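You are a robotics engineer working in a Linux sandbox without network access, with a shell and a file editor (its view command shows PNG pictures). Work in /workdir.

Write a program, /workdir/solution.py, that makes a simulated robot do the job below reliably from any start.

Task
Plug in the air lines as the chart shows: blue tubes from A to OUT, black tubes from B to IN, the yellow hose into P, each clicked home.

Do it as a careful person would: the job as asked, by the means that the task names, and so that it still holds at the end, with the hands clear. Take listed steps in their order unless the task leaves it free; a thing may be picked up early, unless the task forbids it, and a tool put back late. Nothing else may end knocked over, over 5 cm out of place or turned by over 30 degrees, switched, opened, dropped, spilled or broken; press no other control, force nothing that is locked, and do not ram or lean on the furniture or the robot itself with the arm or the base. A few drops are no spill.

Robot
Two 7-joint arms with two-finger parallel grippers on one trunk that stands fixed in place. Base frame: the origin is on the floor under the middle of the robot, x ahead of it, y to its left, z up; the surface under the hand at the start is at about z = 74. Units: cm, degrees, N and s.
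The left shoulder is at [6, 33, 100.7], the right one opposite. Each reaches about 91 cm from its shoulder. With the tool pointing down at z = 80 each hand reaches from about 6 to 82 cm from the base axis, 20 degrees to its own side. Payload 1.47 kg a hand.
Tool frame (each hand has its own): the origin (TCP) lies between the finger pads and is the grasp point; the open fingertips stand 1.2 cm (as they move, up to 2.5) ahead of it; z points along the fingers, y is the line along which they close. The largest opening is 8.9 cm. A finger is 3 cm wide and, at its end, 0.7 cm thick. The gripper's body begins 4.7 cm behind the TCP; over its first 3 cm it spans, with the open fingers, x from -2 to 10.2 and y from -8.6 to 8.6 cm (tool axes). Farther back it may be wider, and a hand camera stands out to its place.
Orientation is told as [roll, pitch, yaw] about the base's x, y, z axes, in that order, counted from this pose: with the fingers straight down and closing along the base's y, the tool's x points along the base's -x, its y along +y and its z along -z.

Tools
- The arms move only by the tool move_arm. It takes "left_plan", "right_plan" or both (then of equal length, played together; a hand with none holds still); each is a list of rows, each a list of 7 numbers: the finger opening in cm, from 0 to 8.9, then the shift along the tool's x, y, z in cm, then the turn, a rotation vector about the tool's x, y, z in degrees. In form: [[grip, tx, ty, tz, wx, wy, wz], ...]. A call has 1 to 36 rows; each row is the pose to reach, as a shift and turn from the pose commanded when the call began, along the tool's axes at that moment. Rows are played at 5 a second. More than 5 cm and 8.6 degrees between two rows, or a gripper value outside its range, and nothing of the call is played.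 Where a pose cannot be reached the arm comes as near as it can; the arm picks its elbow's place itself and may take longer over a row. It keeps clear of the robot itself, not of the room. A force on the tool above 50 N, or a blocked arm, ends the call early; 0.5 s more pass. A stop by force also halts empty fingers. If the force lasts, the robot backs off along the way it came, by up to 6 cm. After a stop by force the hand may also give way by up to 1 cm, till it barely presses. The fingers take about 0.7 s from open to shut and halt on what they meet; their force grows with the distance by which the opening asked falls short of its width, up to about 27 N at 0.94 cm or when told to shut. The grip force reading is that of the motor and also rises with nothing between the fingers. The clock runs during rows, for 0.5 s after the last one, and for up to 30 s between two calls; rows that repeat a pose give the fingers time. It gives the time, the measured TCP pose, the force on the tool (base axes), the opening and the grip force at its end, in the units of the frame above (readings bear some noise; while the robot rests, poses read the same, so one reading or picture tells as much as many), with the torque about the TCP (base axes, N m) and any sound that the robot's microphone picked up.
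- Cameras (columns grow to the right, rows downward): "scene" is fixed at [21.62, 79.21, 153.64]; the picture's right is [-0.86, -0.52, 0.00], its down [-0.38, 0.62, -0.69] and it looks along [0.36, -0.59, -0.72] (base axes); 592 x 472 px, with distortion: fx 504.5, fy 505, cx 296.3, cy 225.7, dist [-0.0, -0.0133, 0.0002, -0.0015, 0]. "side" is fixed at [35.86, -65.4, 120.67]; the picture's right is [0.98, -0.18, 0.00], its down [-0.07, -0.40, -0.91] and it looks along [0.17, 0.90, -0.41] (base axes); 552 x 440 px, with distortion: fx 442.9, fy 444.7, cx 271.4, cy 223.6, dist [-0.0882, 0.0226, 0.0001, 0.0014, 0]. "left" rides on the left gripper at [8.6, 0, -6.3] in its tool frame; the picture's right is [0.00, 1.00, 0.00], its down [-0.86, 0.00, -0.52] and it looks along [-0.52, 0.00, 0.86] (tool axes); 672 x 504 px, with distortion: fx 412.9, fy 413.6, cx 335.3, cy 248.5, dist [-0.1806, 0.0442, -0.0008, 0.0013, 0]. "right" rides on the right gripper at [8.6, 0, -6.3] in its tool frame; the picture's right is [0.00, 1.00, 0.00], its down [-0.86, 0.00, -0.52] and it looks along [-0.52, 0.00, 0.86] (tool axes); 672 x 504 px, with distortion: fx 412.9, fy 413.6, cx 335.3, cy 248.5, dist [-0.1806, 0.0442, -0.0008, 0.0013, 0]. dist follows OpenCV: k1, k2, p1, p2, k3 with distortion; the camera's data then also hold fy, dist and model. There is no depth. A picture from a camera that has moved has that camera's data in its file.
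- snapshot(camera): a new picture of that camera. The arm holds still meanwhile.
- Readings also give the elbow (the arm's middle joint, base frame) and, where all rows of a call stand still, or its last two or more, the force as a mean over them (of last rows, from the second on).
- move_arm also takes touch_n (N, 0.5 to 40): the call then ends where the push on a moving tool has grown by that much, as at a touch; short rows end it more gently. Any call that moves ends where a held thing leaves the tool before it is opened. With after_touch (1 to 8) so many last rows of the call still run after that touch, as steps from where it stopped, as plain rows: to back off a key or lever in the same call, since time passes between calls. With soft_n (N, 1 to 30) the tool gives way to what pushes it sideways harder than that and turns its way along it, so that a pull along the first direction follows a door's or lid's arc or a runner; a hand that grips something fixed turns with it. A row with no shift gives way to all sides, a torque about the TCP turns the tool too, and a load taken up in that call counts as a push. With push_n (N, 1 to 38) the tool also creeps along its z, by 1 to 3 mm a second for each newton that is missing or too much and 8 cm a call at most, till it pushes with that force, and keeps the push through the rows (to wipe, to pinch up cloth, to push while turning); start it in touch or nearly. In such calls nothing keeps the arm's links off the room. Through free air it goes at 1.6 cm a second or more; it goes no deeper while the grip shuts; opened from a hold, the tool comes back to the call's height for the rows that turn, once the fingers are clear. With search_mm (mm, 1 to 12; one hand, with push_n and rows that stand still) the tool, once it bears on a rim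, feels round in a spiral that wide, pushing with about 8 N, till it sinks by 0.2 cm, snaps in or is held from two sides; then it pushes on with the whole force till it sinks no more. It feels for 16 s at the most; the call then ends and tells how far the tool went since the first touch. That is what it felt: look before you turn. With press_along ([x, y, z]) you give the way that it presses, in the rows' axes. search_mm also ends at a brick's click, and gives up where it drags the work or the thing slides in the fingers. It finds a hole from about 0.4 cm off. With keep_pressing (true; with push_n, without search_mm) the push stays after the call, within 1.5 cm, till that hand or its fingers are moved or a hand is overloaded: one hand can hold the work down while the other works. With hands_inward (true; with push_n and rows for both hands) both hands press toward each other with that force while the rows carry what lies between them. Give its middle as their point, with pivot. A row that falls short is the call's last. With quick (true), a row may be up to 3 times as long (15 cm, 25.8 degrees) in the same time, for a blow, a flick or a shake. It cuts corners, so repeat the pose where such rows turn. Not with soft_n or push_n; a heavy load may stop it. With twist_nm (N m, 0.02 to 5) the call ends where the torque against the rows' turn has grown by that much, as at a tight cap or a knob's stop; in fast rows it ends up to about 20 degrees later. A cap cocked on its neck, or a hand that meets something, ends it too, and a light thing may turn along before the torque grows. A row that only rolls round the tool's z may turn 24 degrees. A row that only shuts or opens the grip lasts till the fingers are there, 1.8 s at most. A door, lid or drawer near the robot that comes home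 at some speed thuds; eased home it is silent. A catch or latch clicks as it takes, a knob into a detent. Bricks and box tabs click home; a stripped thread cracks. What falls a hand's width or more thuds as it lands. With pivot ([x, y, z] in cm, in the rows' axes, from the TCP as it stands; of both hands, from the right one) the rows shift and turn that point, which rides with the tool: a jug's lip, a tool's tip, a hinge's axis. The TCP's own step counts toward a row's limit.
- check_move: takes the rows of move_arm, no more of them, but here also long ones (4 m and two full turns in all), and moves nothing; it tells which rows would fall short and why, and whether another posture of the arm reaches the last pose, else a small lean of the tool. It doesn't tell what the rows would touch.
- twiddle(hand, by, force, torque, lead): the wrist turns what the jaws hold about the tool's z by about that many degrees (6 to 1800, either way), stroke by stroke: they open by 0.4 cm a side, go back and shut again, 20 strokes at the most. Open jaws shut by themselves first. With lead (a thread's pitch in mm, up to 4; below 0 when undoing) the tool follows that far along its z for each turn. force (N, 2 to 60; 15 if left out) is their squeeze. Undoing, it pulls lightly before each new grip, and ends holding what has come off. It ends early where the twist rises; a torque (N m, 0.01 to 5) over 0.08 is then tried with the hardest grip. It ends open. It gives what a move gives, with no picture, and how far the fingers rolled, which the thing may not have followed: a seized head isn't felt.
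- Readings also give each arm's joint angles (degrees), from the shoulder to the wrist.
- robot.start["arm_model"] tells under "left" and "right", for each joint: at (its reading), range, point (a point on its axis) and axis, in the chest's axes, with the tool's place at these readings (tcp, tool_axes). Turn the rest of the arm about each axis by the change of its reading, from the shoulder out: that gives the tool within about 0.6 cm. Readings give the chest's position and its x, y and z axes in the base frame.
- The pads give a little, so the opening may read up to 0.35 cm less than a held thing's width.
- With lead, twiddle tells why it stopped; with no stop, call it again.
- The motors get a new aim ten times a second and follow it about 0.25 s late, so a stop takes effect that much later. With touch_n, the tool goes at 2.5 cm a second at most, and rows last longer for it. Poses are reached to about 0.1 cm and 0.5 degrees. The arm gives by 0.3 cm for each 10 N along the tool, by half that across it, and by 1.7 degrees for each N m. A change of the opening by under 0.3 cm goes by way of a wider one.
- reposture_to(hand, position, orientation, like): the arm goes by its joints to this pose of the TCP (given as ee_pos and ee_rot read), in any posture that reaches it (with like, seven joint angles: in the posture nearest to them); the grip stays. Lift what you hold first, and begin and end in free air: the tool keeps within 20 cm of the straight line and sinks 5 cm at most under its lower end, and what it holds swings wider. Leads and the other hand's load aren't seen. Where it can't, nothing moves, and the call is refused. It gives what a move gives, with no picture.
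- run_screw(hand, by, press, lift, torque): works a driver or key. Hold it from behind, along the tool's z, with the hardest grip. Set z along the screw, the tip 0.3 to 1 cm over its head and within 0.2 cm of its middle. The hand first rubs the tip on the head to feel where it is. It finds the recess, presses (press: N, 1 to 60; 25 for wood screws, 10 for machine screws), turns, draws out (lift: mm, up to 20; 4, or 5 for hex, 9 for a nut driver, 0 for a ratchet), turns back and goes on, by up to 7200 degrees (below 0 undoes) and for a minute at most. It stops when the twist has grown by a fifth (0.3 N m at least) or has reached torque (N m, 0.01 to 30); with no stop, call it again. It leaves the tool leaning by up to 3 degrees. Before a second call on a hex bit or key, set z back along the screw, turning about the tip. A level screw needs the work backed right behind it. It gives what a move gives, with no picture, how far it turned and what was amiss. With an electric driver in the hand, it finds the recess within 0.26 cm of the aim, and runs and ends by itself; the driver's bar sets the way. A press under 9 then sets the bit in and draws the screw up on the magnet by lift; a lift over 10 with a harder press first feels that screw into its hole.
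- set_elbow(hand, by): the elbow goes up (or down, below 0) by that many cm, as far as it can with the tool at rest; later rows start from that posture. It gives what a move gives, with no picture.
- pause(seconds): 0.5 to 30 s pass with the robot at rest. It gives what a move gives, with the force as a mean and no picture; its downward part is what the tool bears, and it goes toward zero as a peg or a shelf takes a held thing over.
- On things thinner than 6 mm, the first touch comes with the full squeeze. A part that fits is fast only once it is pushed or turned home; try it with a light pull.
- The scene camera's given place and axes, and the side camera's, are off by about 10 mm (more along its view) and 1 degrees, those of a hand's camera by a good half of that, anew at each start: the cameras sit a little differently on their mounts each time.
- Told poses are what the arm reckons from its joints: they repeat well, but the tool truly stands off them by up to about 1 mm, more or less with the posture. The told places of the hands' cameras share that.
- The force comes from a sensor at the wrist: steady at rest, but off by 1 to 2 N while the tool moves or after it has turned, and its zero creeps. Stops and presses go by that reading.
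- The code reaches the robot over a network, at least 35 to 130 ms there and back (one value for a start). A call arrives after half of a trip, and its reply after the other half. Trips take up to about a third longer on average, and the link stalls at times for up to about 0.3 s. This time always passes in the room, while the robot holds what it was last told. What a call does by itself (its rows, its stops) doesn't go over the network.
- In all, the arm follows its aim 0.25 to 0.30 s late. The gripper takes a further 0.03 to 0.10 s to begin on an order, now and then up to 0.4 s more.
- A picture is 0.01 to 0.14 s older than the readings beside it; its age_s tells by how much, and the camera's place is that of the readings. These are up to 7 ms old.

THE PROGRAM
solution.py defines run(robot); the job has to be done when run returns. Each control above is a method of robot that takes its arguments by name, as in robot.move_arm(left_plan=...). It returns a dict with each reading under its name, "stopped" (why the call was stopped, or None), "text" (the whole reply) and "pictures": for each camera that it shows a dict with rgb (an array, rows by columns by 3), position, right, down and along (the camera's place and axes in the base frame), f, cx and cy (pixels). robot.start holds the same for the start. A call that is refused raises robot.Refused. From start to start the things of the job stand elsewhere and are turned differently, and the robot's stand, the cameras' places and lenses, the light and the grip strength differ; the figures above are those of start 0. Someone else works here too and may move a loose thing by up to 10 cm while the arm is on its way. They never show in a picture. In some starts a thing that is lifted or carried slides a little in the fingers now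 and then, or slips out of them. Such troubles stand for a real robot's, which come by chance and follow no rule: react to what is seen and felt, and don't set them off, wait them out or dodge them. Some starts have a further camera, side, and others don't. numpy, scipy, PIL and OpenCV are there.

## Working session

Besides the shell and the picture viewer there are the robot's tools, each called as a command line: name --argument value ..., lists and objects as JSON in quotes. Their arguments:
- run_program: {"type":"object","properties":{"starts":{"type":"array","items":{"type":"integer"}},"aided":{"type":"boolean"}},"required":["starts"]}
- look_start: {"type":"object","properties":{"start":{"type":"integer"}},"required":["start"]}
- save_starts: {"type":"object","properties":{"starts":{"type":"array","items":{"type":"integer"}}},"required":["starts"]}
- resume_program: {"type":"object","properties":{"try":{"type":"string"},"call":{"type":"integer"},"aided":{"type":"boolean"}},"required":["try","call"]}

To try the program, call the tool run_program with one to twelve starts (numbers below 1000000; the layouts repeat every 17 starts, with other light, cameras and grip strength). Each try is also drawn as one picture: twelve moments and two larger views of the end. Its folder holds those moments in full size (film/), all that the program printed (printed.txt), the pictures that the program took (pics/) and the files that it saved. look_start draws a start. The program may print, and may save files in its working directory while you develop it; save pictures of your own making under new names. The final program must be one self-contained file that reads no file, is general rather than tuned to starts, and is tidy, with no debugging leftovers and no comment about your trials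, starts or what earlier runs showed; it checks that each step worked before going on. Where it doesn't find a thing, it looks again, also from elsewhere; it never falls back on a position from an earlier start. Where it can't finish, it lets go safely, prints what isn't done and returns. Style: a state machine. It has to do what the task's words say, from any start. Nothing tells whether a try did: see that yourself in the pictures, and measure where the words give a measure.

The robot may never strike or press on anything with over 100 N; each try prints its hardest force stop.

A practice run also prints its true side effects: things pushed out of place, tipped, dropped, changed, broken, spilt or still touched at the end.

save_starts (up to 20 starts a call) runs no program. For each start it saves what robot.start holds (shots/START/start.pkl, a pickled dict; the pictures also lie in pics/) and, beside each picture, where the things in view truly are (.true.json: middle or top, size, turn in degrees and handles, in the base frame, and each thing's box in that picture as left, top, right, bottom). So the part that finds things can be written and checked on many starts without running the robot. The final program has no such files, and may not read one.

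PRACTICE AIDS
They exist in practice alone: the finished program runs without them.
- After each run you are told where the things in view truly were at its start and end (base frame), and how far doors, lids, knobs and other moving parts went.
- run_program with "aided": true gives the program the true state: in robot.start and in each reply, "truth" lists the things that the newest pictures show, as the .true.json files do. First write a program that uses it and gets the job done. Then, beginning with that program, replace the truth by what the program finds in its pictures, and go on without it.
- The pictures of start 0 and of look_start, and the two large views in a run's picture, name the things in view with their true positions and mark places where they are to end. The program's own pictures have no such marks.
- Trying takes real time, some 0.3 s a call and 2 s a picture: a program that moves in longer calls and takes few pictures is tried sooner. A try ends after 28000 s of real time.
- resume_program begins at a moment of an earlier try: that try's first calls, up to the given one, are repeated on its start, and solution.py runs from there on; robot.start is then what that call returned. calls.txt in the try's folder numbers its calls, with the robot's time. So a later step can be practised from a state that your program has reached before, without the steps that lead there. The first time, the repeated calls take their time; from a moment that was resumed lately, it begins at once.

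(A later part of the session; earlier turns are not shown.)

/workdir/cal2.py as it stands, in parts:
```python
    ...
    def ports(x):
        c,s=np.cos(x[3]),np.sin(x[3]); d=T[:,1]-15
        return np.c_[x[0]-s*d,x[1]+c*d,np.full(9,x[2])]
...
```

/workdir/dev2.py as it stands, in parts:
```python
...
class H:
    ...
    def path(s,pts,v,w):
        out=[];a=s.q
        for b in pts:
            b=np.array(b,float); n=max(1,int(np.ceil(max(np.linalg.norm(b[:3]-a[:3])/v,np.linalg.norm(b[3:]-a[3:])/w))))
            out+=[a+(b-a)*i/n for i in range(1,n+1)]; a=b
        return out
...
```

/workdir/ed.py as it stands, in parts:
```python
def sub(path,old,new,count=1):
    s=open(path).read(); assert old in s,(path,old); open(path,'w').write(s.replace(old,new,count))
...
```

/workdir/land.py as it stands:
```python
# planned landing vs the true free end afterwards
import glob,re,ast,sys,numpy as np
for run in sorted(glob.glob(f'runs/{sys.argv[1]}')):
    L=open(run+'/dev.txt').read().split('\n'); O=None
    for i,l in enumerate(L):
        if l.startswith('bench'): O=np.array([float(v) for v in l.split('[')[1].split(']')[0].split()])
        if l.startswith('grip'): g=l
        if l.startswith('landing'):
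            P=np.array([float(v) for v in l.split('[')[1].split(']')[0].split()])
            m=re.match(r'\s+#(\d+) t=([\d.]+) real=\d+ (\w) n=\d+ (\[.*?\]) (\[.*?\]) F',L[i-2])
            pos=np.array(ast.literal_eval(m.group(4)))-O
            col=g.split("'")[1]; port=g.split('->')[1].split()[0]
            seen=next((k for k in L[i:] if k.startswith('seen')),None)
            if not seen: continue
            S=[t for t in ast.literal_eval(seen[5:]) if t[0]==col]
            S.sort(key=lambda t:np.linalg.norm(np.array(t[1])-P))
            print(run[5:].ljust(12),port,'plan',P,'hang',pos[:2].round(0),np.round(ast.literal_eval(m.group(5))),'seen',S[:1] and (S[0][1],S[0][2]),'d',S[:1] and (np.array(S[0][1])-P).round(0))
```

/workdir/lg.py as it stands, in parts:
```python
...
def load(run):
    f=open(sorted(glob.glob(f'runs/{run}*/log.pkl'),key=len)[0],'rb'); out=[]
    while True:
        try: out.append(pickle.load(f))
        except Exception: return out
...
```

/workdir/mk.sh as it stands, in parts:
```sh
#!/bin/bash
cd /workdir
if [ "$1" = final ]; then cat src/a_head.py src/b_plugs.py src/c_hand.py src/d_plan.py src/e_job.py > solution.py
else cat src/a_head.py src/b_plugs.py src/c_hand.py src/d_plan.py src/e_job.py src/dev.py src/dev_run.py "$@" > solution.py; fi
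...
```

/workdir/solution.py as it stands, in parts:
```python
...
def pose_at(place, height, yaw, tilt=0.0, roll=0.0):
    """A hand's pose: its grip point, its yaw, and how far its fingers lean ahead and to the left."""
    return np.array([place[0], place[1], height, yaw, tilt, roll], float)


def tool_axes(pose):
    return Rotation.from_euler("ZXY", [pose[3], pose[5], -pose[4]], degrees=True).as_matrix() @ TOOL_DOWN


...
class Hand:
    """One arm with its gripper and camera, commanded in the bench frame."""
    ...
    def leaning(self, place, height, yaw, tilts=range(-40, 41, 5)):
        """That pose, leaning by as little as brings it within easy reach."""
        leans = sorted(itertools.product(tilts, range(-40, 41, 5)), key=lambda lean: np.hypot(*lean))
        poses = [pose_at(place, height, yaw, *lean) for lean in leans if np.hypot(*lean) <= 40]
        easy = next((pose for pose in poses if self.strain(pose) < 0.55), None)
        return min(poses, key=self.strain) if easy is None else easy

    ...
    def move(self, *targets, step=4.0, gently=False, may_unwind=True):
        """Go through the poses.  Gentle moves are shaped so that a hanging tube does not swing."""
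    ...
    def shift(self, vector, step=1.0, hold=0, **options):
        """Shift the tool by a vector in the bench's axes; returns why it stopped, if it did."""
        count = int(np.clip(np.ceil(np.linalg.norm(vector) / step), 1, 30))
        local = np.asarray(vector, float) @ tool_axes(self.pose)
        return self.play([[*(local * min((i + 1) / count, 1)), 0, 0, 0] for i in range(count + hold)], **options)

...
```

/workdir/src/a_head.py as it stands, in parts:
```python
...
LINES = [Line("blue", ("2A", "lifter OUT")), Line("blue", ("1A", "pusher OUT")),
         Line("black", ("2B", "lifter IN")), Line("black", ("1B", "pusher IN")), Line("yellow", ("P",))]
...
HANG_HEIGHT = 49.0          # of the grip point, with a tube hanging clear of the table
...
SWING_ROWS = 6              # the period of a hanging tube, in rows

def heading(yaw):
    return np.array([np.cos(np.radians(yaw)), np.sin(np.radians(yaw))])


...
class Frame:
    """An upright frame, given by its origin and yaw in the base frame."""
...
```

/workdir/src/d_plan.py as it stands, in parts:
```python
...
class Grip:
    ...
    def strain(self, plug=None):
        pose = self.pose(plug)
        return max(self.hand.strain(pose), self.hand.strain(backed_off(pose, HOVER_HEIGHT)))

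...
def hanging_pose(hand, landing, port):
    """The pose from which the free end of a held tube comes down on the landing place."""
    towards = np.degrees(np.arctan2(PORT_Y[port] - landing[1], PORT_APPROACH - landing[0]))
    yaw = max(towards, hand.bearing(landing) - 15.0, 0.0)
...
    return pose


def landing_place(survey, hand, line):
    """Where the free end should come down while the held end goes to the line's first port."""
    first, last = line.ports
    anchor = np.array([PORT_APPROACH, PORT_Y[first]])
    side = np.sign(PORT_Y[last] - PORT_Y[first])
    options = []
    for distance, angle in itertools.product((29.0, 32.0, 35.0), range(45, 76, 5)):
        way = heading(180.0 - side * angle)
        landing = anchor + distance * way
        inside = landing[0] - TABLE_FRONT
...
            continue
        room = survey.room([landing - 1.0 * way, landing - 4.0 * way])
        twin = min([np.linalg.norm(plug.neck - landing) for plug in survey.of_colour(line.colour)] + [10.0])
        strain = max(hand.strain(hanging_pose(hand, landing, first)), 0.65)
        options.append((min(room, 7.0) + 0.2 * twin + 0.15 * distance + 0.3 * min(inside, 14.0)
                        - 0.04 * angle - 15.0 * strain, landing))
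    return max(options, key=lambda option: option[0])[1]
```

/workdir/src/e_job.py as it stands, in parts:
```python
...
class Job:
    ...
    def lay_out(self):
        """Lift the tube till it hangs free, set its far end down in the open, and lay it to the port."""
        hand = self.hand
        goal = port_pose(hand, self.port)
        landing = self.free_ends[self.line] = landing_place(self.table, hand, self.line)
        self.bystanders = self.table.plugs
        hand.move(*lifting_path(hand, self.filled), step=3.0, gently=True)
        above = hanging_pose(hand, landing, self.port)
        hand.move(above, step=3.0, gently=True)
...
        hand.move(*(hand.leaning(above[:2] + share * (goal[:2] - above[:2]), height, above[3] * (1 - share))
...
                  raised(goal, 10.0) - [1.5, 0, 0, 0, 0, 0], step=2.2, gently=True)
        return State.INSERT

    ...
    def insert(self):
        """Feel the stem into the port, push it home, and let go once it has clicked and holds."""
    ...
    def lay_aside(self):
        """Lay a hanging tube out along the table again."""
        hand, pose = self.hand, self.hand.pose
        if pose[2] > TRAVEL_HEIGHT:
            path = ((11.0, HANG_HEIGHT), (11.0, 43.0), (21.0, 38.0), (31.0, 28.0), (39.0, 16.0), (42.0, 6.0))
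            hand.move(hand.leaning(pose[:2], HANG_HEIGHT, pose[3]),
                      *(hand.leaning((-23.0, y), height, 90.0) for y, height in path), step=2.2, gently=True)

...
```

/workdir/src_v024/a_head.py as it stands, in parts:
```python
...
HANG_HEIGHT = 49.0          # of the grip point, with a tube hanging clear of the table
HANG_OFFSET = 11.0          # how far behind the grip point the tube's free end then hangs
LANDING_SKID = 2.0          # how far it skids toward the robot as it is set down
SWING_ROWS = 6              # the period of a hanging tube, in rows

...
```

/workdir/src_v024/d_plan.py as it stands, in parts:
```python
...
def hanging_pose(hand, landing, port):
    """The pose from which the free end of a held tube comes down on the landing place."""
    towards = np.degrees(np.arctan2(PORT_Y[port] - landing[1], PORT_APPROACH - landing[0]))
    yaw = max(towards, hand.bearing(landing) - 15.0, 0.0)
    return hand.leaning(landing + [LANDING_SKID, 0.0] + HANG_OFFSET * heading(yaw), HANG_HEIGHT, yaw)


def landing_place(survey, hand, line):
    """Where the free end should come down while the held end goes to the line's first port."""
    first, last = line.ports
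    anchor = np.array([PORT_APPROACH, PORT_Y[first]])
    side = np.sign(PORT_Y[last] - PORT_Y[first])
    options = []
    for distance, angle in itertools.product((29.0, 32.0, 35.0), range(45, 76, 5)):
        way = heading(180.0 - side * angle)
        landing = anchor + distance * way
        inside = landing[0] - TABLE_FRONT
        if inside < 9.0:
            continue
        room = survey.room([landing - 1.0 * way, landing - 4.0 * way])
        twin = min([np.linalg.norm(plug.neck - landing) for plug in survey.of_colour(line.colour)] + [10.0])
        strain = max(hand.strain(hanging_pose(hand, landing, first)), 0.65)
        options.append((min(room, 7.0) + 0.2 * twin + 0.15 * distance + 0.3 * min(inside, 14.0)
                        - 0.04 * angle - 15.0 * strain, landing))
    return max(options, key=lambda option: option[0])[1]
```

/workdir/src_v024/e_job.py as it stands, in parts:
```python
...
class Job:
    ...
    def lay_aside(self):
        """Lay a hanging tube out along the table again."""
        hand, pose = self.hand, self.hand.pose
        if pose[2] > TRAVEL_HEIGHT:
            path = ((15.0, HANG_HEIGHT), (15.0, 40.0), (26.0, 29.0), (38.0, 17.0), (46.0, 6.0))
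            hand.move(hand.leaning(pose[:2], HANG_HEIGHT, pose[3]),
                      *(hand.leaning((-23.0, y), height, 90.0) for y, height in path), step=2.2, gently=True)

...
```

```bash
cd /workdir && cat > /tmp/p.py <<'EOF'
import sys; sys.path.insert(0,'/workdir')
from ed import sub
sub('src/a_head.py','''HANG_OFFSET = 11.0          # how far behind the grip point the tube's free end then hangs
LANDING_SKID = 2.0          # how far it skids toward the robot as it is set down
''','''HANG_OFFSET = 9.7           # how far behind the grip point the tube's free end then hangs
LANDING_SKID = 1.0          # how far it skids toward the robot as it is set down
''')
sub('src/d_plan.py','''    return hand.leaning(landing + [LANDING_SKID, 0.0] + HANG_OFFSET * heading(yaw), HANG_HEIGHT, yaw)
''','''    pose = pose_at(landing, HANG_HEIGHT, yaw)
    for _ in range(3):
        pose = hand.leaning(landing + [LANDING_SKID, 0.0] - HANG_OFFSET * tool_axes(pose)[:2, 0], HANG_HEIGHT, yaw)
    return pose
''')
sub('src/d_plan.py','if inside < 9.0:','if inside < 11.0:')
sub('src/e_job.py','''        hand.move(above, step=3.0, gently=True)
        hand.move(*(hand.leaning(above[:2] + share * (goal[:2] - above[:2]), height, above[3] * (1 - share))
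                    for share, height in ((0.0, 40.0), (0.35, 29.0), (0.75, 17.0))),
''','''        hand.move(above, step=3.0, gently=True)
        hand.shift([0, 0, 0], hold=2 * SWING_ROWS)
        # Once the end has stopped swinging, the tube is laid nearly taut so that the end does not skid.
        hand.move(*(hand.leaning(above[:2] + share * (goal[:2] - above[:2]), height, above[3] * (1 - share))
                    for share, height in ((0.0, 43.0), (0.4, 38.0), (0.8, 30.0), (1.0, 21.0))),
''')
sub('src/e_job.py','((15.0, HANG_HEIGHT), (15.0, 40.0), (26.0, 29.0), (38.0, 17.0), (46.0, 6.0))','((11.0, HANG_HEIGHT), (11.0, 43.0), (21.0, 38.0), (31.0, 28.0), (39.0, 16.0), (42.0, 6.0))')
EOF
python3 /tmp/p.py && ./mk.sh && cat > t_time.py <<'EOF'
import time,numpy as np,pickle
import solution as S
class R: start=pickle.load(open('shots/0/start.pkl','rb'))
class Sv:
    def room(s,p): return 7.0
    def of_colour(s,c): return []
for X0,Y0 in ((65,15),(55,25),(60,10),(60,25),(65,5),(55,15),(65,10),(60,20)):
    h=S.Hand(R,'left'); h.frame=S.Frame((X0,Y0,74))
    for line in S.LINES[:4]:
        t=time.process_time(); L=S.landing_place(Sv(),h,line); dt=time.process_time()-t
        p=S.hanging_pose(h,L,line.ports[0])
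        print(X0,Y0,line.ports[0],L.round(1),p.round(0),round(h.strain(p),2),(p[:2]+9.7*S.tool_axes(p)[:2,0]-L).round(1),round(dt,1))
EOF
python3 t_time.py
```

```text
65 15 2A [-21.5 -40.1] [-15. -33.  49.  60.  -5. -35.] 0.4 [ 1.5 -0.6] 1.3
65 15 1A [-24.1  33.7] [-15.  37.  49.   9.  25. -30.] 0.67 [1. 0.] 2.3
65 15 2B [-21.5 -35.3] [-15. -28.  49.  60. -15. -25.] 0.52 [1. 0.] 0.7
65 15 1B [-24.6  34.3] [-15.  38.  49.  10.  25. -30.] 0.67 [1. 0.] 2.3
55 25 2A [-21.5 -40.1] [-16. -32.  49.  60.  -5. -10.] 0.51 [1. 0.] 0.2
55 25 1A [-21.5  35.3] [-14.  41.  49.  30.  25. -30.] 0.67 [1. 0.] 1.9
55 25 2B [-21.5 -35.3] [-16. -27.  49.  60.  -5.  -5.] 0.47 [1. 0.] 0.1
55 25 1B [-22.4  36. ] [-15.  42.  49.  31.  25. -30.] 0.67 [1. 0.] 2.0
60 10 2A [-21.5 -40.1] [-15. -33.  49.  60. -10. -35.] 0.5 [ 1.4 -0.7] 1.0
60 10 1A [-21.5  35.3] [-11.  38.  49.   6.  15. -35.] 0.62 [1. 0.] 1.9
60 10 2B [-21.5 -35.3] [-15. -28.  49.  60. -15. -25.] 0.54 [1. 0.] 0.7
60 10 1B [-21.5  40.1] [-12.  44.  49.  13.  25. -30.] 0.65 [1. 0.] 2.0
60 25 2A [-21.5 -40.1] [-15. -32.  49.  60.  -5. -15.] 0.54 [1. 0.] 0.3
60 25 1A [-22.6  27.2] [-14.  32.  49.  16.  25. -30.] 0.65 [1. 0.] 2.1
60 25 2B [-21.5 -35.3] [-16. -27.  49.  60.  -5. -10.] 0.54 [1. 0.] 0.2
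60 25 1B [-24.5  30.3] [-16.  36.  49.  22.  25. -30.] 0.65 [1. 0.] 1.9
65 5 2A [-22.4 -36. ] [-16. -28.  49.  55.   0. -40.] 0.64 [1. 0.] 1.9
65 5 1A [-21.5  35.3] [-12.  37.  49.   0.  25. -30.] 0.61 [1. 0.] 1.4
65 5 2B [-22.4 -31.2] [-16. -23.  49.  55.   0. -35.] 0.46 [1. 0.] 1.6
65 5 1B [-22.4  36. ] [-13.  38.  49.   0.  25. -30.] 0.63 [1. 0.] 1.8
55 15 2A [-21.5 -40.1] [-15. -32.  49.  60. -15. -20.] 0.46 [1. 0.] 0.4
55 15 1A [-21.5  35.3] [-11.  38.  49.  17.   0. -40.] 0.55 [1. 0.] 1.7
55 15 2B [-21.5 -35.3] [-15. -27.  49.  60. -10. -15.] 0.49 [1. 0.] 0.3
55 15 1B [-21.5  40.1] [-13.  45.  49.  24.  15. -35.] 0.62 [1. 0.] 1.8
65 10 2A [-22.4 -36. ] [-16. -28.  49.  55.   0. -35.] 0.43 [1. 0.] 1.5
65 10 1A [-22.4  31.2] [-13.  33.  49.   0.  25. -30.] 0.63 [1. 0.] 1.8
65 10 2B [-21.5 -35.3] [-15. -27.  49.  60. -15. -30.] 0.49 [0.5 0.6] 1.1
65 10 1B [-22.6  32. ] [-13.  34.  49.   0.  25. -30.] 0.65 [1. 0.] 2.0
60 20 2A [-21.5 -40.1] [-15. -32.  49.  60. -10. -20.] 0.5 [1. 0.] 0.4
60 20 1A [-22.4  31.2] [-13.  35.  49.  15.  25. -30.] 0.65 [1. 0.] 1.9
60 20 2B [-21.5 -35.3] [-15. -27.  49.  60. -10. -15.] 0.46 [1. 0.] 0.3
60 20 1B [-22.6  32. ] [-14.  36.  49.  16.  25. -30.] 0.65 [1. 0.] 1.9
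```

run_program --starts '[102,103,104,105,107,109,111,113,116,114,112,115]'

```text
start 102: the program ran to its end; ended at 576 s after 275 calls; force stops 0; side effects: none; picture: runs/031_start102/film.png
truly, at the start (base frame, cm): blue air tube middle [38.3, 25.3, 74.4]; blue air plug middle [42.6, 3.4, 74.7], turned -169.0 degrees; blue air plug middle [34.1, 47.3, 74.7], turned 11.0 degrees; black air tube middle [57.2, 34.5, 74.4]; black air plug middle [61.0, 12.5, 74.7], turned -174.0 degrees; black air plug middle [51.8, 56.1, 74.7], turned 14.0 degrees; blue air tube middle [46.9, 12.9, 74.4]; blue air plug middle [43.3, -9.1, 74.7], turned 171.0 degrees; blue air plug middle [50.1, 35.1, 74.7], turned -9.0 degrees; black air tube middle [57.6, 27.7, 74.6]; black air plug middle [54.4, 5.6, 74.7], turned 169.0 degrees; black air plug middle [59.4, 50.0, 74.7], turned -3.0 degrees; yellow air hose middle [50.8, -20.1, 74.8]; yellow air plug middle [59.6, -9.3, 74.8], turned -90.0 degrees
truly, at the end (base frame, cm): blue air tube middle [54.3, 34.6, 78.2]; blue air plug middle [63.8, 48.0, 79.8], turned -90.0 degrees; blue air plug middle [63.8, 20.0, 79.8], turned -91.0 degrees; black air tube middle [52.2, 31.0, 77.9]; black air plug middle [63.8, 36.0, 79.8], turned -90.0 degrees; black air plug middle [63.8, 24.8, 79.8], turned -89.0 degrees; blue air tube middle [52.7, -0.9, 76.8]; blue air plug middle [63.8, -6.0, 79.8], turned -89.0 degrees; blue air plug middle [63.8, 5.2, 79.8], turned -91.0 degrees; black air tube middle [54.9, -3.2, 78.1]; black air plug middle [63.8, -18.0, 79.8], turned -91.0 degrees; black air plug middle [63.8, 10.0, 79.8], turned -90.0 degrees; yellow air hose middle [56.9, -7.0, 77.6]; yellow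 air plug middle [63.8, 14.9, 79.8], turned -86.0 degrees; white bottle middle [61.7, -85.5, 85.0], turned -61.0 degrees
All air lines are plugged in.

start 103: the program ran to its end; ended at 631 s after 314 calls; force stops 0; side effects: none; picture: runs/031_start103/film.png
truly, at the start (base frame, cm): blue air tube middle [30.3, 30.1, 74.4]; blue air plug middle [32.8, 7.9, 74.7], turned -174.0 degrees; blue air plug middle [27.8, 52.3, 74.7], turned 6.0 degrees; black air tube middle [46.2, 39.7, 74.7]; black air plug middle [43.6, 17.7, 74.7], turned 168.0 degrees; black air plug middle [47.2, 61.8, 74.7], turned -5.0 degrees; blue air tube middle [46.8, 36.4, 74.7]; blue air plug middle [53.7, 15.5, 74.7], turned -156.0 degrees; blue air plug middle [40.5, 57.8, 74.7], turned 21.0 degrees; black air tube middle [50.4, 31.9, 74.4]; black air plug middle [50.1, 9.6, 74.7], turned -179.0 degrees; black air plug middle [50.2, 54.2, 74.7], turned 2.0 degrees; yellow air hose middle [41.5, -10.6, 74.8]; yellow air plug middle [51.5, -1.8, 74.8], turned -97.0 degrees; air line chart middle [77.4, 23.9, 91.6], turned -91.0 degrees
truly, at the end (base frame, cm): blue air tube middle [42.6, 10.6, 76.8]; blue air plug middle [53.8, 4.0, 79.8], turned -90.0 degrees; blue air plug middle [53.9, 15.2, 79.8], turned -90.0 degrees; black air tube middle [42.2, 39.7, 78.2]; black air plug middle [53.9, 34.8, 79.8], turned 90.0 degrees; black air plug middle [53.9, 46.0, 79.8], turned 90.0 degrees; blue air tube middle [44.2, 43.9, 77.9]; blue air plug middle [53.9, 58.0, 79.8], turned -91.0 degrees; blue air plug middle [53.8, 30.0, 79.8], turned -90.0 degrees; black air tube middle [44.9, 6.7, 78.2]; black air plug middle [53.8, -8.0, 79.8], turned -91.0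 degrees; black air plug middle [53.9, 20.0, 79.8], turned -90.0 degrees; yellow air hose middle [46.9, 2.9, 77.7]; yellow air plug middle [53.8, 24.9, 79.8], turned -86.0 degrees; white bottle middle [51.7, -75.5, 85.0], turned -61.0 degrees; white bottle middle [51.4, -80.7, 85.0], turned -90.0 degrees
All air lines are plugged in.

start 104: the program ran to its end; ended at 603 s after 285 calls; force stops 0; side effects: none; picture: runs/031_start104/film.png
truly, at the start (base frame, cm): blue air tube middle [32.1, 8.9, 74.4]; blue air plug middle [34.7, -13.2, 74.7], turned -173.0 degrees; blue air plug middle [29.5, 31.1, 74.7], turned 7.0 degrees; black air tube middle [54.4, 28.7, 74.4]; black air plug middle [56.7, 6.5, 74.7], turned -174.0 degrees; black air plug middle [51.7, 50.9, 74.7], turned 6.0 degrees; blue air tube middle [46.6, 11.6, 74.4]; blue air plug middle [44.9, -10.6, 74.7], turned 176.0 degrees; blue air plug middle [47.9, 34.0, 74.7], turned -4.0 degrees; black air tube middle [51.7, 20.5, 74.4]; black air plug middle [53.8, -1.8, 74.7], turned -175.0 degrees; black air plug middle [49.5, 42.7, 74.7], turned 5.0 degrees; yellow air hose middle [46.2, -25.8, 74.8]; yellow air plug middle [55.7, -15.5, 74.8], turned -88.0 degrees
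truly, at the end (base frame, cm): blue air tube middle [47.6, -4.3, 76.8]; blue air plug middle [58.8, -11.0, 79.8], turned -90.0 degrees; blue air plug middle [58.8, 0.2, 79.8], turned -90.0 degrees; black air tube middle [47.2, 26.0, 77.9]; black air plug middle [58.8, 31.0, 79.8], turned -90.0 degrees; black air plug middle [58.8, 19.8, 79.8], turned -90.0 degrees; blue air tube middle [49.2, 28.8, 78.0]; blue air plug middle [58.9, 43.0, 79.8], turned -90.0 degrees; blue air plug middle [58.8, 15.0, 79.8], turned -91.0 degrees; black air tube middle [49.8, -8.3, 78.2]; black air plug middle [58.8, -23.0, 79.8], turned -91.0 degrees; black air plug middle [58.8, 5.0, 79.8], turned -90.0 degrees; yellow air hose middle [51.8, -12.1, 77.7]; yellow air plug middle [58.8, 9.9, 79.8], turned -86.0 degrees; white bottle middle [56.7, -90.5, 85.0], turned -61.0 degrees
All air lines are plugged in.

start 105: the program ran to its end; ended at 378 s after 185 calls; force stops 0; side effects: none; picture: runs/031_start105/film.png
truly, at the start (base frame, cm): blue air tube middle [32.4, 32.5, 74.4]; blue air plug middle [35.3, 10.3, 74.7], turned -173.0 degrees; blue air plug middle [29.5, 54.7, 74.7], turned 7.0 degrees; black air tube middle [45.6, 44.4, 74.4]; black air plug middle [42.6, 22.3, 74.7], turned 173.0 degrees; black air plug middle [48.3, 66.6, 74.7], turned -7.0 degrees; blue air tube middle [47.5, 24.7, 74.4]; blue air plug middle [44.9, 2.6, 74.7], turned 173.0 degrees; blue air plug middle [49.7, 47.0, 74.7], turned -6.0 degrees; black air tube middle [56.7, 39.4, 74.4]; black air plug middle [58.4, 17.1, 74.7], turned -176.0 degrees; black air plug middle [55.0, 61.7, 74.7], turned 4.0 degrees; yellow air hose middle [44.8, -12.1, 74.8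]; yellow air plug middle [51.6, 0.9, 74.8], turned -95.0 degrees
truly, at the end (base frame, cm): blue air tube middle [40.0, 38.5, 76.2]; blue air plug middle [29.8, 56.1, 74.7], turned 8.0 degrees; blue air plug middle [58.8, 30.0, 79.8], turned -90.0 degrees; black air tube middle [45.6, 44.4, 74.4]; black air plug middle [42.6, 22.3, 74.7], turned 173.0 degrees; black air plug middle [48.3, 66.6, 74.7], turned -7.0 degrees; blue air tube middle [47.4, 9.2, 77.8]; blue air plug middle [58.7, 4.0, 79.8], turned -89.0 degrees; blue air plug middle [58.8, 15.2, 79.8], turned -90.0 degrees; black air tube middle [55.0, 43.1, 74.4]; black air plug middle [58.1, 21.0, 74.7], turned -171.0 degrees; black air plug middle [53.3, 65.4, 74.7], turned 0.0 degrees; yellow air hose middle [40.8, -18.6, 74.8]; yellow air plug middle [32.3, -2.5, 74.8], turned -36.0 degrees; white bottle middle [56.7, -75.5, 85.0], turned -61.0 degrees; white bottle middle [56.5, -80.7, 85.0], turned -90.0 degrees
No blue plug can be taken for port pusher OUT.
Not plugged in: pusher OUT, pusher IN, 1B, P, 2B, lifter IN.

start 107: the program ran to its end; ended at 678 s after 340 calls; force stops 0; side effects: none; picture: runs/031_start107/film.png
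truly, at the start (base frame, cm): blue air tube middle [36.9, 10.4, 74.4]; blue air plug middle [37.9, -11.9, 74.7], turned -178.0 degrees; blue air plug middle [36.0, 32.8, 74.7], turned 2.0 degrees; black air tube middle [39.9, 23.6, 74.4]; black air plug middle [41.7, 1.3, 74.7], turned -175.0 degrees; black air plug middle [37.7, 45.9, 74.7], turned 5.0 degrees; blue air tube middle [56.5, 17.1, 74.4]; blue air plug middle [56.1, -5.2, 74.7], turned 180.0 degrees; blue air plug middle [56.4, 39.5, 74.7], turned 0.0 degrees; black air tube middle [52.0, 20.8, 74.4]; black air plug middle [52.3, -1.5, 74.7], turned -179.0 degrees; black air plug middle [51.7, 43.2, 74.7], turned 1.0 degrees; yellow air hose middle [46.7, -27.9, 74.8]; yellow air plug middle [57.1, -19.3, 74.8], turned -84.0 degrees
truly, at the end (base frame, cm): blue air tube middle [47.6, -4.3, 76.7]; blue air plug middle [58.8, 0.2, 79.8], turned -90.0 degrees; blue air plug middle [58.8, -11.0, 79.8], turned -90.0 degrees; black air tube middle [47.2, 26.0, 77.8]; black air plug middle [58.9, 31.0, 79.8], turned -90.0 degrees; black air plug middle [58.8, 19.8, 79.8], turned -90.0 degrees; blue air tube middle [49.2, 28.7, 78.1]; blue air plug middle [58.9, 43.0, 79.8], turned -90.0 degrees; blue air plug middle [58.8, 15.0, 79.8], turned -91.0 degrees; black air tube middle [49.8, -8.4, 78.2]; black air plug middle [58.8, -23.0, 79.8], turned -90.0 degrees; black air plug middle [58.8, 5.0, 79.8], turned -89.0 degrees; yellow air hose middle [51.8, -12.1, 77.6]; yellow air plug middle [58.8, 9.8, 79.8], turned -86.0 degrees; white bottle middle [56.7, -90.5, 85.0], turned -61.0 degrees
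put_down: the right hand lost its hold
All air lines are plugged in.

start 109: the program ran to its end; ended at 532 s after 266 calls; force stops 0; side effects: none; picture: runs/031_start109/film.png
truly, at the start (base frame, cm): blue air tube middle [39.8, 28.8, 74.5]; blue air plug middle [37.3, 6.6, 74.8], turned 173.0 degrees; blue air plug middle [41.4, 51.1, 74.7], turned -3.0 degrees; black air tube middle [37.0, 15.6, 74.4]; black air plug middle [41.9, -6.3, 74.7], turned -167.0 degrees; black air plug middle [31.8, 37.3, 74.7], turned 13.0 degrees; blue air tube middle [44.4, 8.7, 74.4]; blue air plug middle [43.5, -13.6, 74.7], turned 178.0 degrees; blue air plug middle [44.8, 31.1, 74.7], turned -2.0 degrees; black air tube middle [50.2, 20.4, 74.4]; black air plug middle [53.3, -1.7, 74.7], turned -172.0 degrees; black air plug middle [47.1, 42.6, 74.7], turned 8.0 degrees; yellow air hose middle [44.1, -27.4, 74.8]; yellow air plug middle [50.3, -16.3, 74.8], turned -84.0 degrees
truly, at the end (base frame, cm): blue air tube middle [49.4, 29.6, 78.0]; blue air plug middle [58.8, 43.0, 79.8], turned -90.0 degrees; blue air plug middle [58.8, 15.0, 79.8], turned -91.0 degrees; black air tube middle [47.2, 26.0, 77.7]; black air plug middle [58.8, 31.0, 79.8], turned -91.0 degrees; black air plug middle [58.8, 19.8, 79.8], turned -90.0 degrees; blue air tube middle [47.7, -5.8, 76.8]; blue air plug middle [58.8, -11.0, 79.8], turned -90.0 degrees; blue air plug middle [58.8, 0.2, 79.8], turned -90.0 degrees; black air tube middle [50.0, -8.3, 78.1]; black air plug middle [58.8, -23.0, 79.8], turned -91.0 degrees; black air plug middle [58.8, 5.0, 79.8], turned -90.0 degrees; yellow air hose middle [51.9, -11.9, 77.6]; yellow air plug middle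 [58.8, 9.9, 79.8], turned -86.0 degrees; white bottle middle [56.7, -90.5, 85.0], turned -61.0 degrees
All air lines are plugged in.

start 111: the program ran to its end; ended at 685 s after 337 calls; force stops 0; side effects: none; picture: runs/031_start111/film.png
truly, at the start (base frame, cm): blue air tube middle [32.6, 40.1, 74.4]; blue air plug middle [35.2, 17.8, 74.7], turned -173.0 degrees; blue air plug middle [30.1, 62.3, 74.7], turned 7.0 degrees; black air tube middle [38.6, 24.5, 74.4]; black air plug middle [38.5, 2.2, 74.7], turned 180.0 degrees; black air plug middle [38.5, 46.9, 74.7], turned 0.0 degrees; blue air tube middle [49.5, 43.4, 74.5]; blue air plug middle [50.7, 21.2, 74.8], turned -171.0 degrees; blue air plug middle [49.0, 65.8, 74.7], turned 0.0 degrees; black air tube middle [50.4, 31.3, 74.4]; black air plug middle [48.5, 9.1, 74.7], turned 176.0 degrees; black air plug middle [52.4, 53.6, 74.7], turned -5.0 degrees; yellow air hose middle [39.6, -13.1, 74.8]; yellow air plug middle [47.0, -4.5, 74.8], turned -93.0 degrees
truly, at the end (base frame, cm): blue air tube middle [44.4, 44.5, 77.9]; blue air plug middle [53.9, 58.0, 79.8], turned -89.0 degrees; blue air plug middle [53.9, 30.0, 79.8], turned -91.0 degrees; black air tube middle [45.0, 6.9, 78.2]; black air plug middle [53.8, -8.0, 79.8], turned -91.0 degrees; black air plug middle [53.8, 20.0, 79.7], turned -90.0 degrees; blue air tube middle [42.7, 9.2, 76.9]; blue air plug middle [53.8, 4.0, 79.8], turned -90.0 degrees; blue air plug middle [53.9, 15.2, 79.8], turned -90.0 degrees; black air tube middle [42.3, 40.5, 78.0]; black air plug middle [53.9, 46.0, 79.8], turned -89.0 degrees; black air plug middle [53.8, 34.8, 79.8], turned 89.0 degrees; yellow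 air hose middle [47.0, 3.1, 77.7]; yellow air plug middle [53.8, 24.9, 79.8], turned -86.0 degrees; white bottle middle [51.7, -75.5, 85.0], turned -61.0 degrees; white bottle middle [51.4, -80.7, 85.0], turned -90.0 degrees
All air lines are plugged in.

start 113: the program ran to its end; ended at 657 s after 323 calls; force stops 0; side effects: none; picture: runs/031_start113/film.png
truly, at the start (base frame, cm): blue air tube middle [40.4, 18.1, 74.4]; blue air plug middle [41.3, -4.3, 74.7], turned -178.0 degrees; blue air plug middle [39.6, 40.4, 74.7], turned 2.0 degrees; black air tube middle [45.5, 5.8, 74.4]; black air plug middle [44.4, -16.6, 74.7], turned 178.0 degrees; black air plug middle [46.3, 28.1, 74.7], turned -2.0 degrees; blue air tube middle [60.2, 20.8, 74.4]; blue air plug middle [63.6, -1.2, 74.7], turned -171.0 degrees; blue air plug middle [55.9, 42.8, 74.7], turned 10.0 degrees; black air tube middle [58.8, 10.8, 74.4]; black air plug middle [59.7, -11.5, 74.7], turned -178.0 degrees; black air plug middle [58.7, 33.2, 74.8], turned 0.0 degrees; yellow air hose middle [50.7, -29.2, 74.8]; yellow air plug middle [59.3, -18.5, 74.8], turned -95.0 degrees
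truly, at the end (base frame, cm): blue air tube middle [52.6, -9.4, 76.8]; blue air plug middle [63.8, -16.0, 79.8], turned -90.0 degrees; blue air plug middle [63.8, -4.8, 79.8], turned -91.0 degrees; black air tube middle [52.2, 21.0, 77.7]; black air plug middle [63.9, 26.0, 79.8], turned -90.0 degrees; black air plug middle [63.8, 14.8, 79.8], turned -90.0 degrees; blue air tube middle [54.2, 23.6, 78.1]; blue air plug middle [63.9, 38.0, 79.8], turned -89.0 degrees; blue air plug middle [63.8, 10.0, 79.8], turned -91.0 degrees; black air tube middle [54.9, -13.3, 78.2]; black air plug middle [63.8, -28.0, 79.8], turned -91.0 degrees; black air plug middle [63.8, 0.0, 79.8], turned -90.0 degrees; yellow air hose middle [56.9, -17.0, 77.7]; yellow air plug middle [63.8, 4.9, 79.8], turned -86.0 degrees
All air lines are plugged in.

start 116: the program ran to its end; ended at 604 s after 285 calls; force stops 0; side effects: none; picture: runs/031_start116/film.png
truly, at the start (base frame, cm): blue air tube middle [34.3, 23.5, 74.4]; blue air plug middle [34.9, 1.2, 74.7], turned -179.0 degrees; blue air plug middle [33.8, 45.9, 74.7], turned 1.0 degrees; black air tube middle [52.2, 23.5, 74.4]; black air plug middle [55.3, 1.4, 74.7], turned -174.0 degrees; black air plug middle [47.8, 45.4, 74.7], turned 12.0 degrees; blue air tube middle [42.6, 17.1, 74.4]; blue air plug middle [46.7, -4.9, 74.7], turned -169.0 degrees; blue air plug middle [38.1, 39.0, 74.7], turned 11.0 degrees; black air tube middle [58.0, 8.4, 74.4]; black air plug middle [59.1, -13.9, 74.7], turned -177.0 degrees; black air plug middle [56.7, 30.7, 74.7], turned 3.0 degrees; yellow air hose middle [46.4, -26.8, 74.8]; yellow air plug middle [56.4, -19.3, 74.8], turned -97.0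 degrees
truly, at the end (base frame, cm): blue air tube middle [47.6, -4.4, 76.9]; blue air plug middle [58.8, -11.0, 79.8], turned -90.0 degrees; blue air plug middle [58.8, 0.2, 79.8], turned -90.0 degrees; black air tube middle [50.0, -8.0, 78.3]; black air plug middle [58.8, -23.0, 79.8], turned -91.0 degrees; black air plug middle [58.8, 5.0, 79.8], turned -90.0 degrees; blue air tube middle [49.2, 28.7, 78.0]; blue air plug middle [58.9, 43.0, 79.8], turned -90.0 degrees; blue air plug middle [58.8, 15.0, 79.8], turned -91.0 degrees; black air tube middle [47.2, 24.6, 77.9]; black air plug middle [58.9, 31.0, 79.8], turned -90.0 degrees; black air plug middle [58.8, 19.8, 79.8], turned -90.0 degrees; yellow air hose middle [51.9, -12.0, 77.8]; yellow air plug middle [58.8, 9.9, 79.8], turned -86.0 degrees; white bottle middle [56.7, -90.5, 85.0], turned -61.0 degrees
All air lines are plugged in.

start 114: the program ran to its end; ended at 626 s after 306 calls; force stops 0; side effects: none; picture: runs/031_start114/film.png
truly, at the start (base frame, cm): blue air tube middle [28.9, 13.3, 74.4]; blue air plug middle [33.2, -8.7, 74.7], turned -169.0 degrees; blue air plug middle [24.8, 35.2, 74.7], turned 11.0 degrees; black air tube middle [39.3, 29.3, 74.4]; black air plug middle [37.5, 7.0, 74.7], turned 176.0 degrees; black air plug middle [40.7, 51.6, 74.7], turned -4.0 degrees; blue air tube middle [47.9, 19.6, 74.4]; blue air plug middle [42.1, -1.9, 74.7], turned 167.0 degrees; blue air plug middle [52.3, 41.5, 74.7], turned -9.0 degrees; black air tube middle [46.5, 28.1, 74.5]; black air plug middle [49.9, 6.2, 74.8], turned -166.0 degrees; black air plug middle [45.9, 50.5, 74.7], turned -3.0 degrees; yellow air hose middle [41.7, -21.5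, 74.8]; yellow air plug middle [52.2, -14.2, 74.8], turned -97.0 degrees; air line chart middle [77.5, 13.5, 91.6], turned -88.0 degrees
truly, at the end (base frame, cm): blue air tube middle [42.7, 0.8, 76.8]; blue air plug middle [53.8, -6.0, 79.8], turned -90.0 degrees; blue air plug middle [53.8, 5.2, 79.8], turned -91.0 degrees; black air tube middle [42.2, 31.1, 77.5]; black air plug middle [53.8, 36.0, 79.8], turned -90.0 degrees; black air plug middle [53.8, 24.8, 79.8], turned -90.0 degrees; blue air tube middle [44.6, 33.8, 77.9]; blue air plug middle [53.8, 20.0, 79.8], turned -91.0 degrees; blue air plug middle [53.8, 48.0, 79.8], turned -90.0 degrees; black air tube middle [45.1, -3.2, 78.6]; black air plug middle [53.8, -18.0, 79.8], turned -92.0 degrees; black air plug middle [53.8, 10.0, 79.8], turned -90.0 degrees; yellow air hose middle [46.9, -6.9, 77.8]; yellow air plug middle [53.8, 14.9, 79.8], turned -86.0 degrees; white bottle middle [51.7, -85.5, 85.0], turned -61.0 degrees; white bottle middle [51.5, -90.7, 85.0], turned -90.0 degrees
All air lines are plugged in.

start 112: the program ran to its end; ended at 628 s after 303 calls; force stops 0; side effects: none; picture: runs/031_start112/film.png
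truly, at the start (base frame, cm): blue air tube middle [41.5, 24.3, 74.4]; blue air plug middle [42.5, 2.2, 74.7], turned 177.0 degrees; blue air plug middle [39.6, 46.5, 74.7], turned 2.0 degrees; black air tube middle [42.1, 31.9, 74.6]; black air plug middle [36.6, 10.6, 74.7], turned 157.0 degrees; black air plug middle [42.0, 54.0, 74.7], turned 8.0 degrees; blue air tube middle [52.5, 26.1, 74.4]; blue air plug middle [48.9, 4.1, 74.7], turned 171.0 degrees; blue air plug middle [55.0, 48.4, 74.7], turned -4.0 degrees; black air tube middle [56.8, 43.1, 74.4]; black air plug middle [58.8, 20.9, 74.7], turned -175.0 degrees; black air plug middle [54.7, 65.4, 74.7], turned 5.0 degrees; yellow air hose middle [44.6, -12.9, 74.8]; yellow air plug middle [52.0, -3.5, 74.8], turned -89.0 degrees
truly, at the end (base frame, cm): blue air tube middle [47.6, 10.6, 76.8]; blue air plug middle [58.8, 15.2, 79.8], turned -90.0 degrees; blue air plug middle [58.8, 4.0, 79.8], turned -90.0 degrees; black air tube middle [47.2, 40.4, 78.4]; black air plug middle [58.9, 46.0, 79.8], turned -90.0 degrees; black air plug middle [58.9, 34.8, 79.8], turned 90.0 degrees; blue air tube middle [49.2, 43.8, 78.0]; blue air plug middle [58.9, 58.0, 79.8], turned -89.0 degrees; blue air plug middle [58.9, 30.0, 79.8], turned -91.0 degrees; black air tube middle [49.9, 6.7, 78.2]; black air plug middle [58.8, -8.0, 79.8], turned -91.0 degrees; black air plug middle [58.8, 20.0, 79.8], turned -90.0 degrees; yellow air hose middle [51.9, 3.0, 77.7]; yellow air plug middle [58.8, 24.9, 79.8], turned -86.0 degrees; white bottle middle [56.4, -80.7, 85.0], turned -90.0 degrees; white bottle middle [56.4, -85.9, 85.0], turned -112.0 degrees
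All air lines are plugged in.

start 115: the program ran to its end; ended at 580 s after 282 calls; force stops 0; side effects: none; picture: runs/031_start115/film.png
truly, at the start (base frame, cm): blue air tube middle [43.4, 21.8, 74.4]; blue air plug middle [38.9, -0.1, 74.7], turned 168.0 degrees; blue air plug middle [48.0, 43.6, 74.7], turned -12.0 degrees; black air tube middle [44.2, 2.8, 74.4]; black air plug middle [40.3, -19.3, 74.7], turned 170.0 degrees; black air plug middle [47.8, 24.8, 74.7], turned -10.0 degrees; blue air tube middle [53.4, 17.0, 74.4]; blue air plug middle [53.3, -5.3, 74.7], turned -180.0 degrees; blue air plug middle [53.1, 39.4, 74.7], turned 0.0 degrees; black air tube middle [61.2, 23.7, 74.4]; black air plug middle [59.1, 1.4, 74.7], turned 174.0 degrees; black air plug middle [63.4, 45.9, 74.7], turned -6.0 degrees; yellow air hose middle [50.6, -32.6, 74.8]; yellow air plug middle [59.6, -22.8, 74.8], turned -83.0 degrees
truly, at the end (base frame, cm): blue air tube middle [52.6, -9.3, 76.9]; blue air plug middle [63.8, -16.0, 79.8], turned -90.0 degrees; blue air plug middle [63.8, -4.8, 79.8], turned -91.0 degrees; black air tube middle [54.9, -13.1, 78.3]; black air plug middle [63.8, -28.0, 79.8], turned -91.0 degrees; black air plug middle [63.8, 0.0, 79.8], turned -89.0 degrees; blue air tube middle [54.2, 23.7, 78.0]; blue air plug middle [63.9, 38.0, 79.8], turned -90.0 degrees; blue air plug middle [63.8, 10.0, 79.8], turned -91.0 degrees; black air tube middle [52.2, 19.7, 77.9]; black air plug middle [63.9, 26.0, 79.8], turned -90.0 degrees; black air plug middle [63.9, 14.8, 79.8], turned -90.0 degrees; yellow air hose middle [56.9, -17.0, 77.8]; yellow air plug middle [63.8, 4.9, 79.8], turned -86.0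 degrees
All air lines are plugged in.
```

```bash
cd /workdir && python3 sh.py 031_start105 | cut -c1-330; echo; grep -n -B14 -A3 '!!' runs/031_start107/dev.txt | cut -c1-260; python3 land.py '031*' | awk '{print $1,$2,$4,$5,$6,$(NF-2),$(NF-1),$NF}' | column -c 200
```

```text
== FIND_BENCH  # 0 == CALIBRATE  # 1 bench [59.98 24.94 74.04] -0.14 [array([-0.12, -0.49, -0.53, -0.07, -0.03, -0.08]), array([ 0.64,  0.15,  0.51,  0.19, -0.56,  0.23])]
== SURVEY  # 21 seen [('blue', [-14.9, -22.4], -94, 0.83), ('black', [-1.6, -7.8], -90, 0.82), ('black', [-17.3, -2.9], -98, 0.81), ('blue', [-24.5, -14.7], -81, 0.77), ('black', [-4.9, 36.6], 94, 0.74), ('blue', [-10.3, 21.8], 82, 0.69), ('black', [-11.5, 41.5], 82, 0.65), ('yellow', [-8.3, -24.4], -3, 0.64), ('blue', [-30.3, 2
== CHOOSE  # 28 grip left ('yellow', [-8.3, -24.4], -3, 0.64) 1.05 0 0 room 0.87 strain 0.0 -> ('yellow', [-27.4, -27.4], 55, 0.64) depth 0.0
== PICK  # 28 grip left ('yellow', [-8.3, -24.4], -3, 0.64) 1.05 0 0 room 0.87 strain 0.0 -> ('yellow', [-27.4, -27.4], 55, 0.64) depth -0.12
== PUT_DOWN  # 34 == SURVEY  # 38 seen [('black', [-1.7, -7.8], -84, 0.84), ('black', [-17.3, -2.7], -98, 0.83), ('blue', [-15.0, -22.4], -98, 0.81), ('blue', [-24.5, -14.7], -81, 0.76), ('yellow', [-27.4, -27.6], 52, 0.73), ('black', [-4.9, 36.7], 94, 0.73), ('blue', [-10.4, 21.9], 86, 0.69), ('black', [-11.7, 41.5], 82, 0.64),
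== CHOOSE  # 44 grip left ('black', [-4.9, 36.7], 94, 0.73) 1.05 0 -16 room 1.1 strain 0.0 -> ('black', [-6.5, 40.4], 90, 0.73) depth -0.12
== PICK  # 44 grip left ('black', [-4.9, 36.7], 94, 0.73) 1.05 0 -16 room 1.1 strain 0.0 -> ('black', [-6.5, 40.4], 90, 0.73) depth 0.47
== PUT_DOWN  # 50 == SURVEY  # 54 seen [('blue', [-15.0, -22.5], -98, 0.81), ('black', [-17.3, -2.9], -98, 0.79), ('black', [-1.9, -3.9], -80, 0.79), ('blue', [-24.5, -14.7], -81, 0.77), ('yellow', [-27.4, -27.5], 54, 0.77), ('blue', [-10.3, 21.8], 84, 0.7), ('black', [-6.6, 40.4], 90, 0.68), ('black', [-11.7, 41.6], 82, 0.6), (
== CHOOSE  # 60 grip left ('blue', [-10.3, 21.8], 84, 0.7) 1.05 0.0 0.0 room 1.15 strain 0.0 -> 2A depth 0.47
== PICK  # 60 grip left ('blue', [-10.3, 21.8], 84, 0.7) 1.05 0.0 0.0 room 1.15 strain 0.0 -> 2A depth -0.02
== LAY_OUT  # 66 landing [-21.5 -40.1]
== INSERT  # 71 == SURVEY  # 78 seen [('blue', [-23.3, -33.5], -74, 0.71)]
== CHOOSE  # 82 grip right ('blue', [-23.3, -33.5], -74, 0.71) 1.05 0.0 0.0 room 1.15 strain 0.0 -> lifter OUT depth -0.02
== PICK  # 82 grip right ('blue', [-23.3, -33.5], -74, 0.71) 1.05 0.0 0.0 room 1.15 strain 0.0 -> lifter OUT depth -0.06
== CARRY  # 88 == INSERT  # 90 == SURVEY  # 101 seen [('black', [-2.0, -3.9], -80, 0.83), ('black', [-17.3, -2.8], -98, 0.82), ('yellow', [-27.4, -27.5], 54, 0.78), ('blue', [-24.5, -14.8], -84, 0.75), ('black', [-6.7, 40.2], 90, 0.68), ('blue', [-30.3, 29.7], 96, 0.58), ('black', [-11.8, 41.5], 86, 0.58)]
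== CHOOSE  # 109 grip left ('blue', [-30.3, 29.7], 96, 0.58) 1.05 0.0 0.0 room 1.15 strain 0.0 -> 1A depth -0.06
== PICK  # 109 grip left ('blue', [-30.3, 29.7], 96, 0.58) 1.05 0.0 0.0 room 1.15 strain 0.0 -> 1A depth 0.01
== LAY_OUT  # 115 landing [-24.1  33.7]
== INSERT  # 121 == SURVEY  # 128 seen [('black', [-1.8, -3.9], -82, 0.83), ('black', [-17.3, -2.9], -98, 0.82), ('yellow', [-27.5, -27.6], 54, 0.77), ('black', [-6.7, 40.2], 90, 0.68), ('black', [-11.7, 41.5], 82, 0.64), ('blue', [-30.2, 31.1], 99, 0.57)]
== CHOOSE  # 137 == SURVEY  # 137 seen [('black', [-17.3, -2.7], -98, 0.84), ('black', [-2.1, -3.9], -81, 0.81), ('yellow', [-27.5, -27.6], 52, 0.75), ('black', [-6.8, 40.3], 90, 0.69), ('black', [-11.8, 41.7], 84, 0.65), ('blue', [-30.0, 30.8], 96, 0.61)]
== CHOOSE  # 152 == SURVEY  # 152 seen [('black', [-1.9, -3.9], -78, 0.82), ('yellow', [-27.4, -27.6], 52, 0.77), ('black', [-11.7, 41.6], 82, 0.76), ('black', [-6.7, 40.3], 90, 0.75), ('black', [-17.1, -2.8], -98, 0.72), ('blue', [-30.0, 30.9], 96, 0.55)]
== CHOOSE  # 167 == SURVEY  # 167 seen [('yellow', [-27.4, -27.5], 54, 0.81), ('black', [-1.9, -4.1], -80, 0.72), ('black', [-17.1, -2.6], -98, 0.72), ('black', [-11.7, 41.5], 82, 0.71), ('black', [-6.7, 40.3], 90, 0.69), ('blue', [-30.2, 31.0], 98, 0.37)]
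== CHOOSE  # 183 == FINISH  # 183 

267-  #199 snap right []
268-seen [('black', [-25.2, -32.5], -84, 0.86), ('yellow', [-27.6, -27.0], 84, 0.78)]
269-== CHOOSE ['1A', '2A', '2B', 'lifter OUT', 'pusher OUT']
270-grip right ('black', [-25.2, -32.5], -84, 0.86) 1.05 0 0 room 0.2 strain 0.0 -> ('black', [-22.2, -35.5], -84, 0.86) depth -0.1
271-== PICK ['1A', '2A', '2B', 'lifter OUT', 'pusher OUT']
272-  #200 t=410.8 real=676 r n=4 [34.64, -21.72, 89.08] [-0.2, -0.2, -83.9] F [0.2, -0.3, -0.5] w 2.75 0.1 q [30, -26, -9, 155, -5, 52, -70]  
273-  #201 snap right []
274-  #202 t=412.3 real=679 r n=4 [34.8, -21.62, 79.18] [-0.2, -0.1, -84.0] F [0.0, 0.1, 0.0] w 2.75 0.2 q [31, -9, -10, 161, -4, 28, -72]  
275-  #203 t=413.4 real=680 r n=3 [34.77, -21.59, 77.57] [0.0, 0.4, -83.4] F [0.3, 0.1, 0.2] w 2.75 0.0 q [32, -6, -11, 162, -2, 24, -74]  
276-  #204 t=414.6 real=683 r n=7 [34.83, -21.56, 77.38] [0.0, 0.4, -83.4] F [0.0, -0.1, 2.1] w 2.75 0.3 q [32, -5, -11, 162, -2, 23, -74] stopped in row 3 (right hand): the force on the tool changed by as much as was asked; the commanded pose now lies on the 
277-  #205 t=416.0 real=685 r n=3 [34.88, -21.56, 77.56] [0.1, 0.4, -83.4] F [-0.55, -0.35, 4.03] w 1.12 27.6 q [32, -6, -11, 162, -2, 24, -74]  
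278-grip right ('black', [-25.2, -32.5], -84, 0.86) 1.05 0 0 room 0.2 strain 0.0 -> ('black', [-22.2, -35.5], -84, 0.86) depth 0.94
279-== PUT_DOWN ['1A', '2A', '2B', 'lifter OUT', 'pusher OUT']
280-  #206 t=417.1 real=687 r n=6 [34.79, -21.64, 79.08] [0.1, 0.4, -83.5] F [0.3, 0.0, -0.5] w 0.0 22.4 q [31, -9, -11, 162, -3, 28, -73] stopped in row 3 (right hand): the held thing left the tool; the commanded pose is now the measured one {'stopped in row 
281:!! Setback('the right hand lost its hold')
282-== RECOVER ['1A', '2A', '2B', 'lifter OUT', 'pusher OUT']
283-  #207 t=418.6 real=689 r n=3 [34.77, -21.65, 79.04] [0.0, 0.4, -83.5] F [0.0, 0.0, -0.2] w 2.8 0.0 q [31, -9, -11, 162, -3, 28, -73]  
284-  #208 t=419.8 real=691 r n=2 [34.73, -21.73, 87.11] [0.1, 0.5, -83.5] F [-0.4, 0.1, -0.4] w 2.8 0.0 q [30, -24, -9, 157, -5, 46, -72]  bash: column: command not found
```

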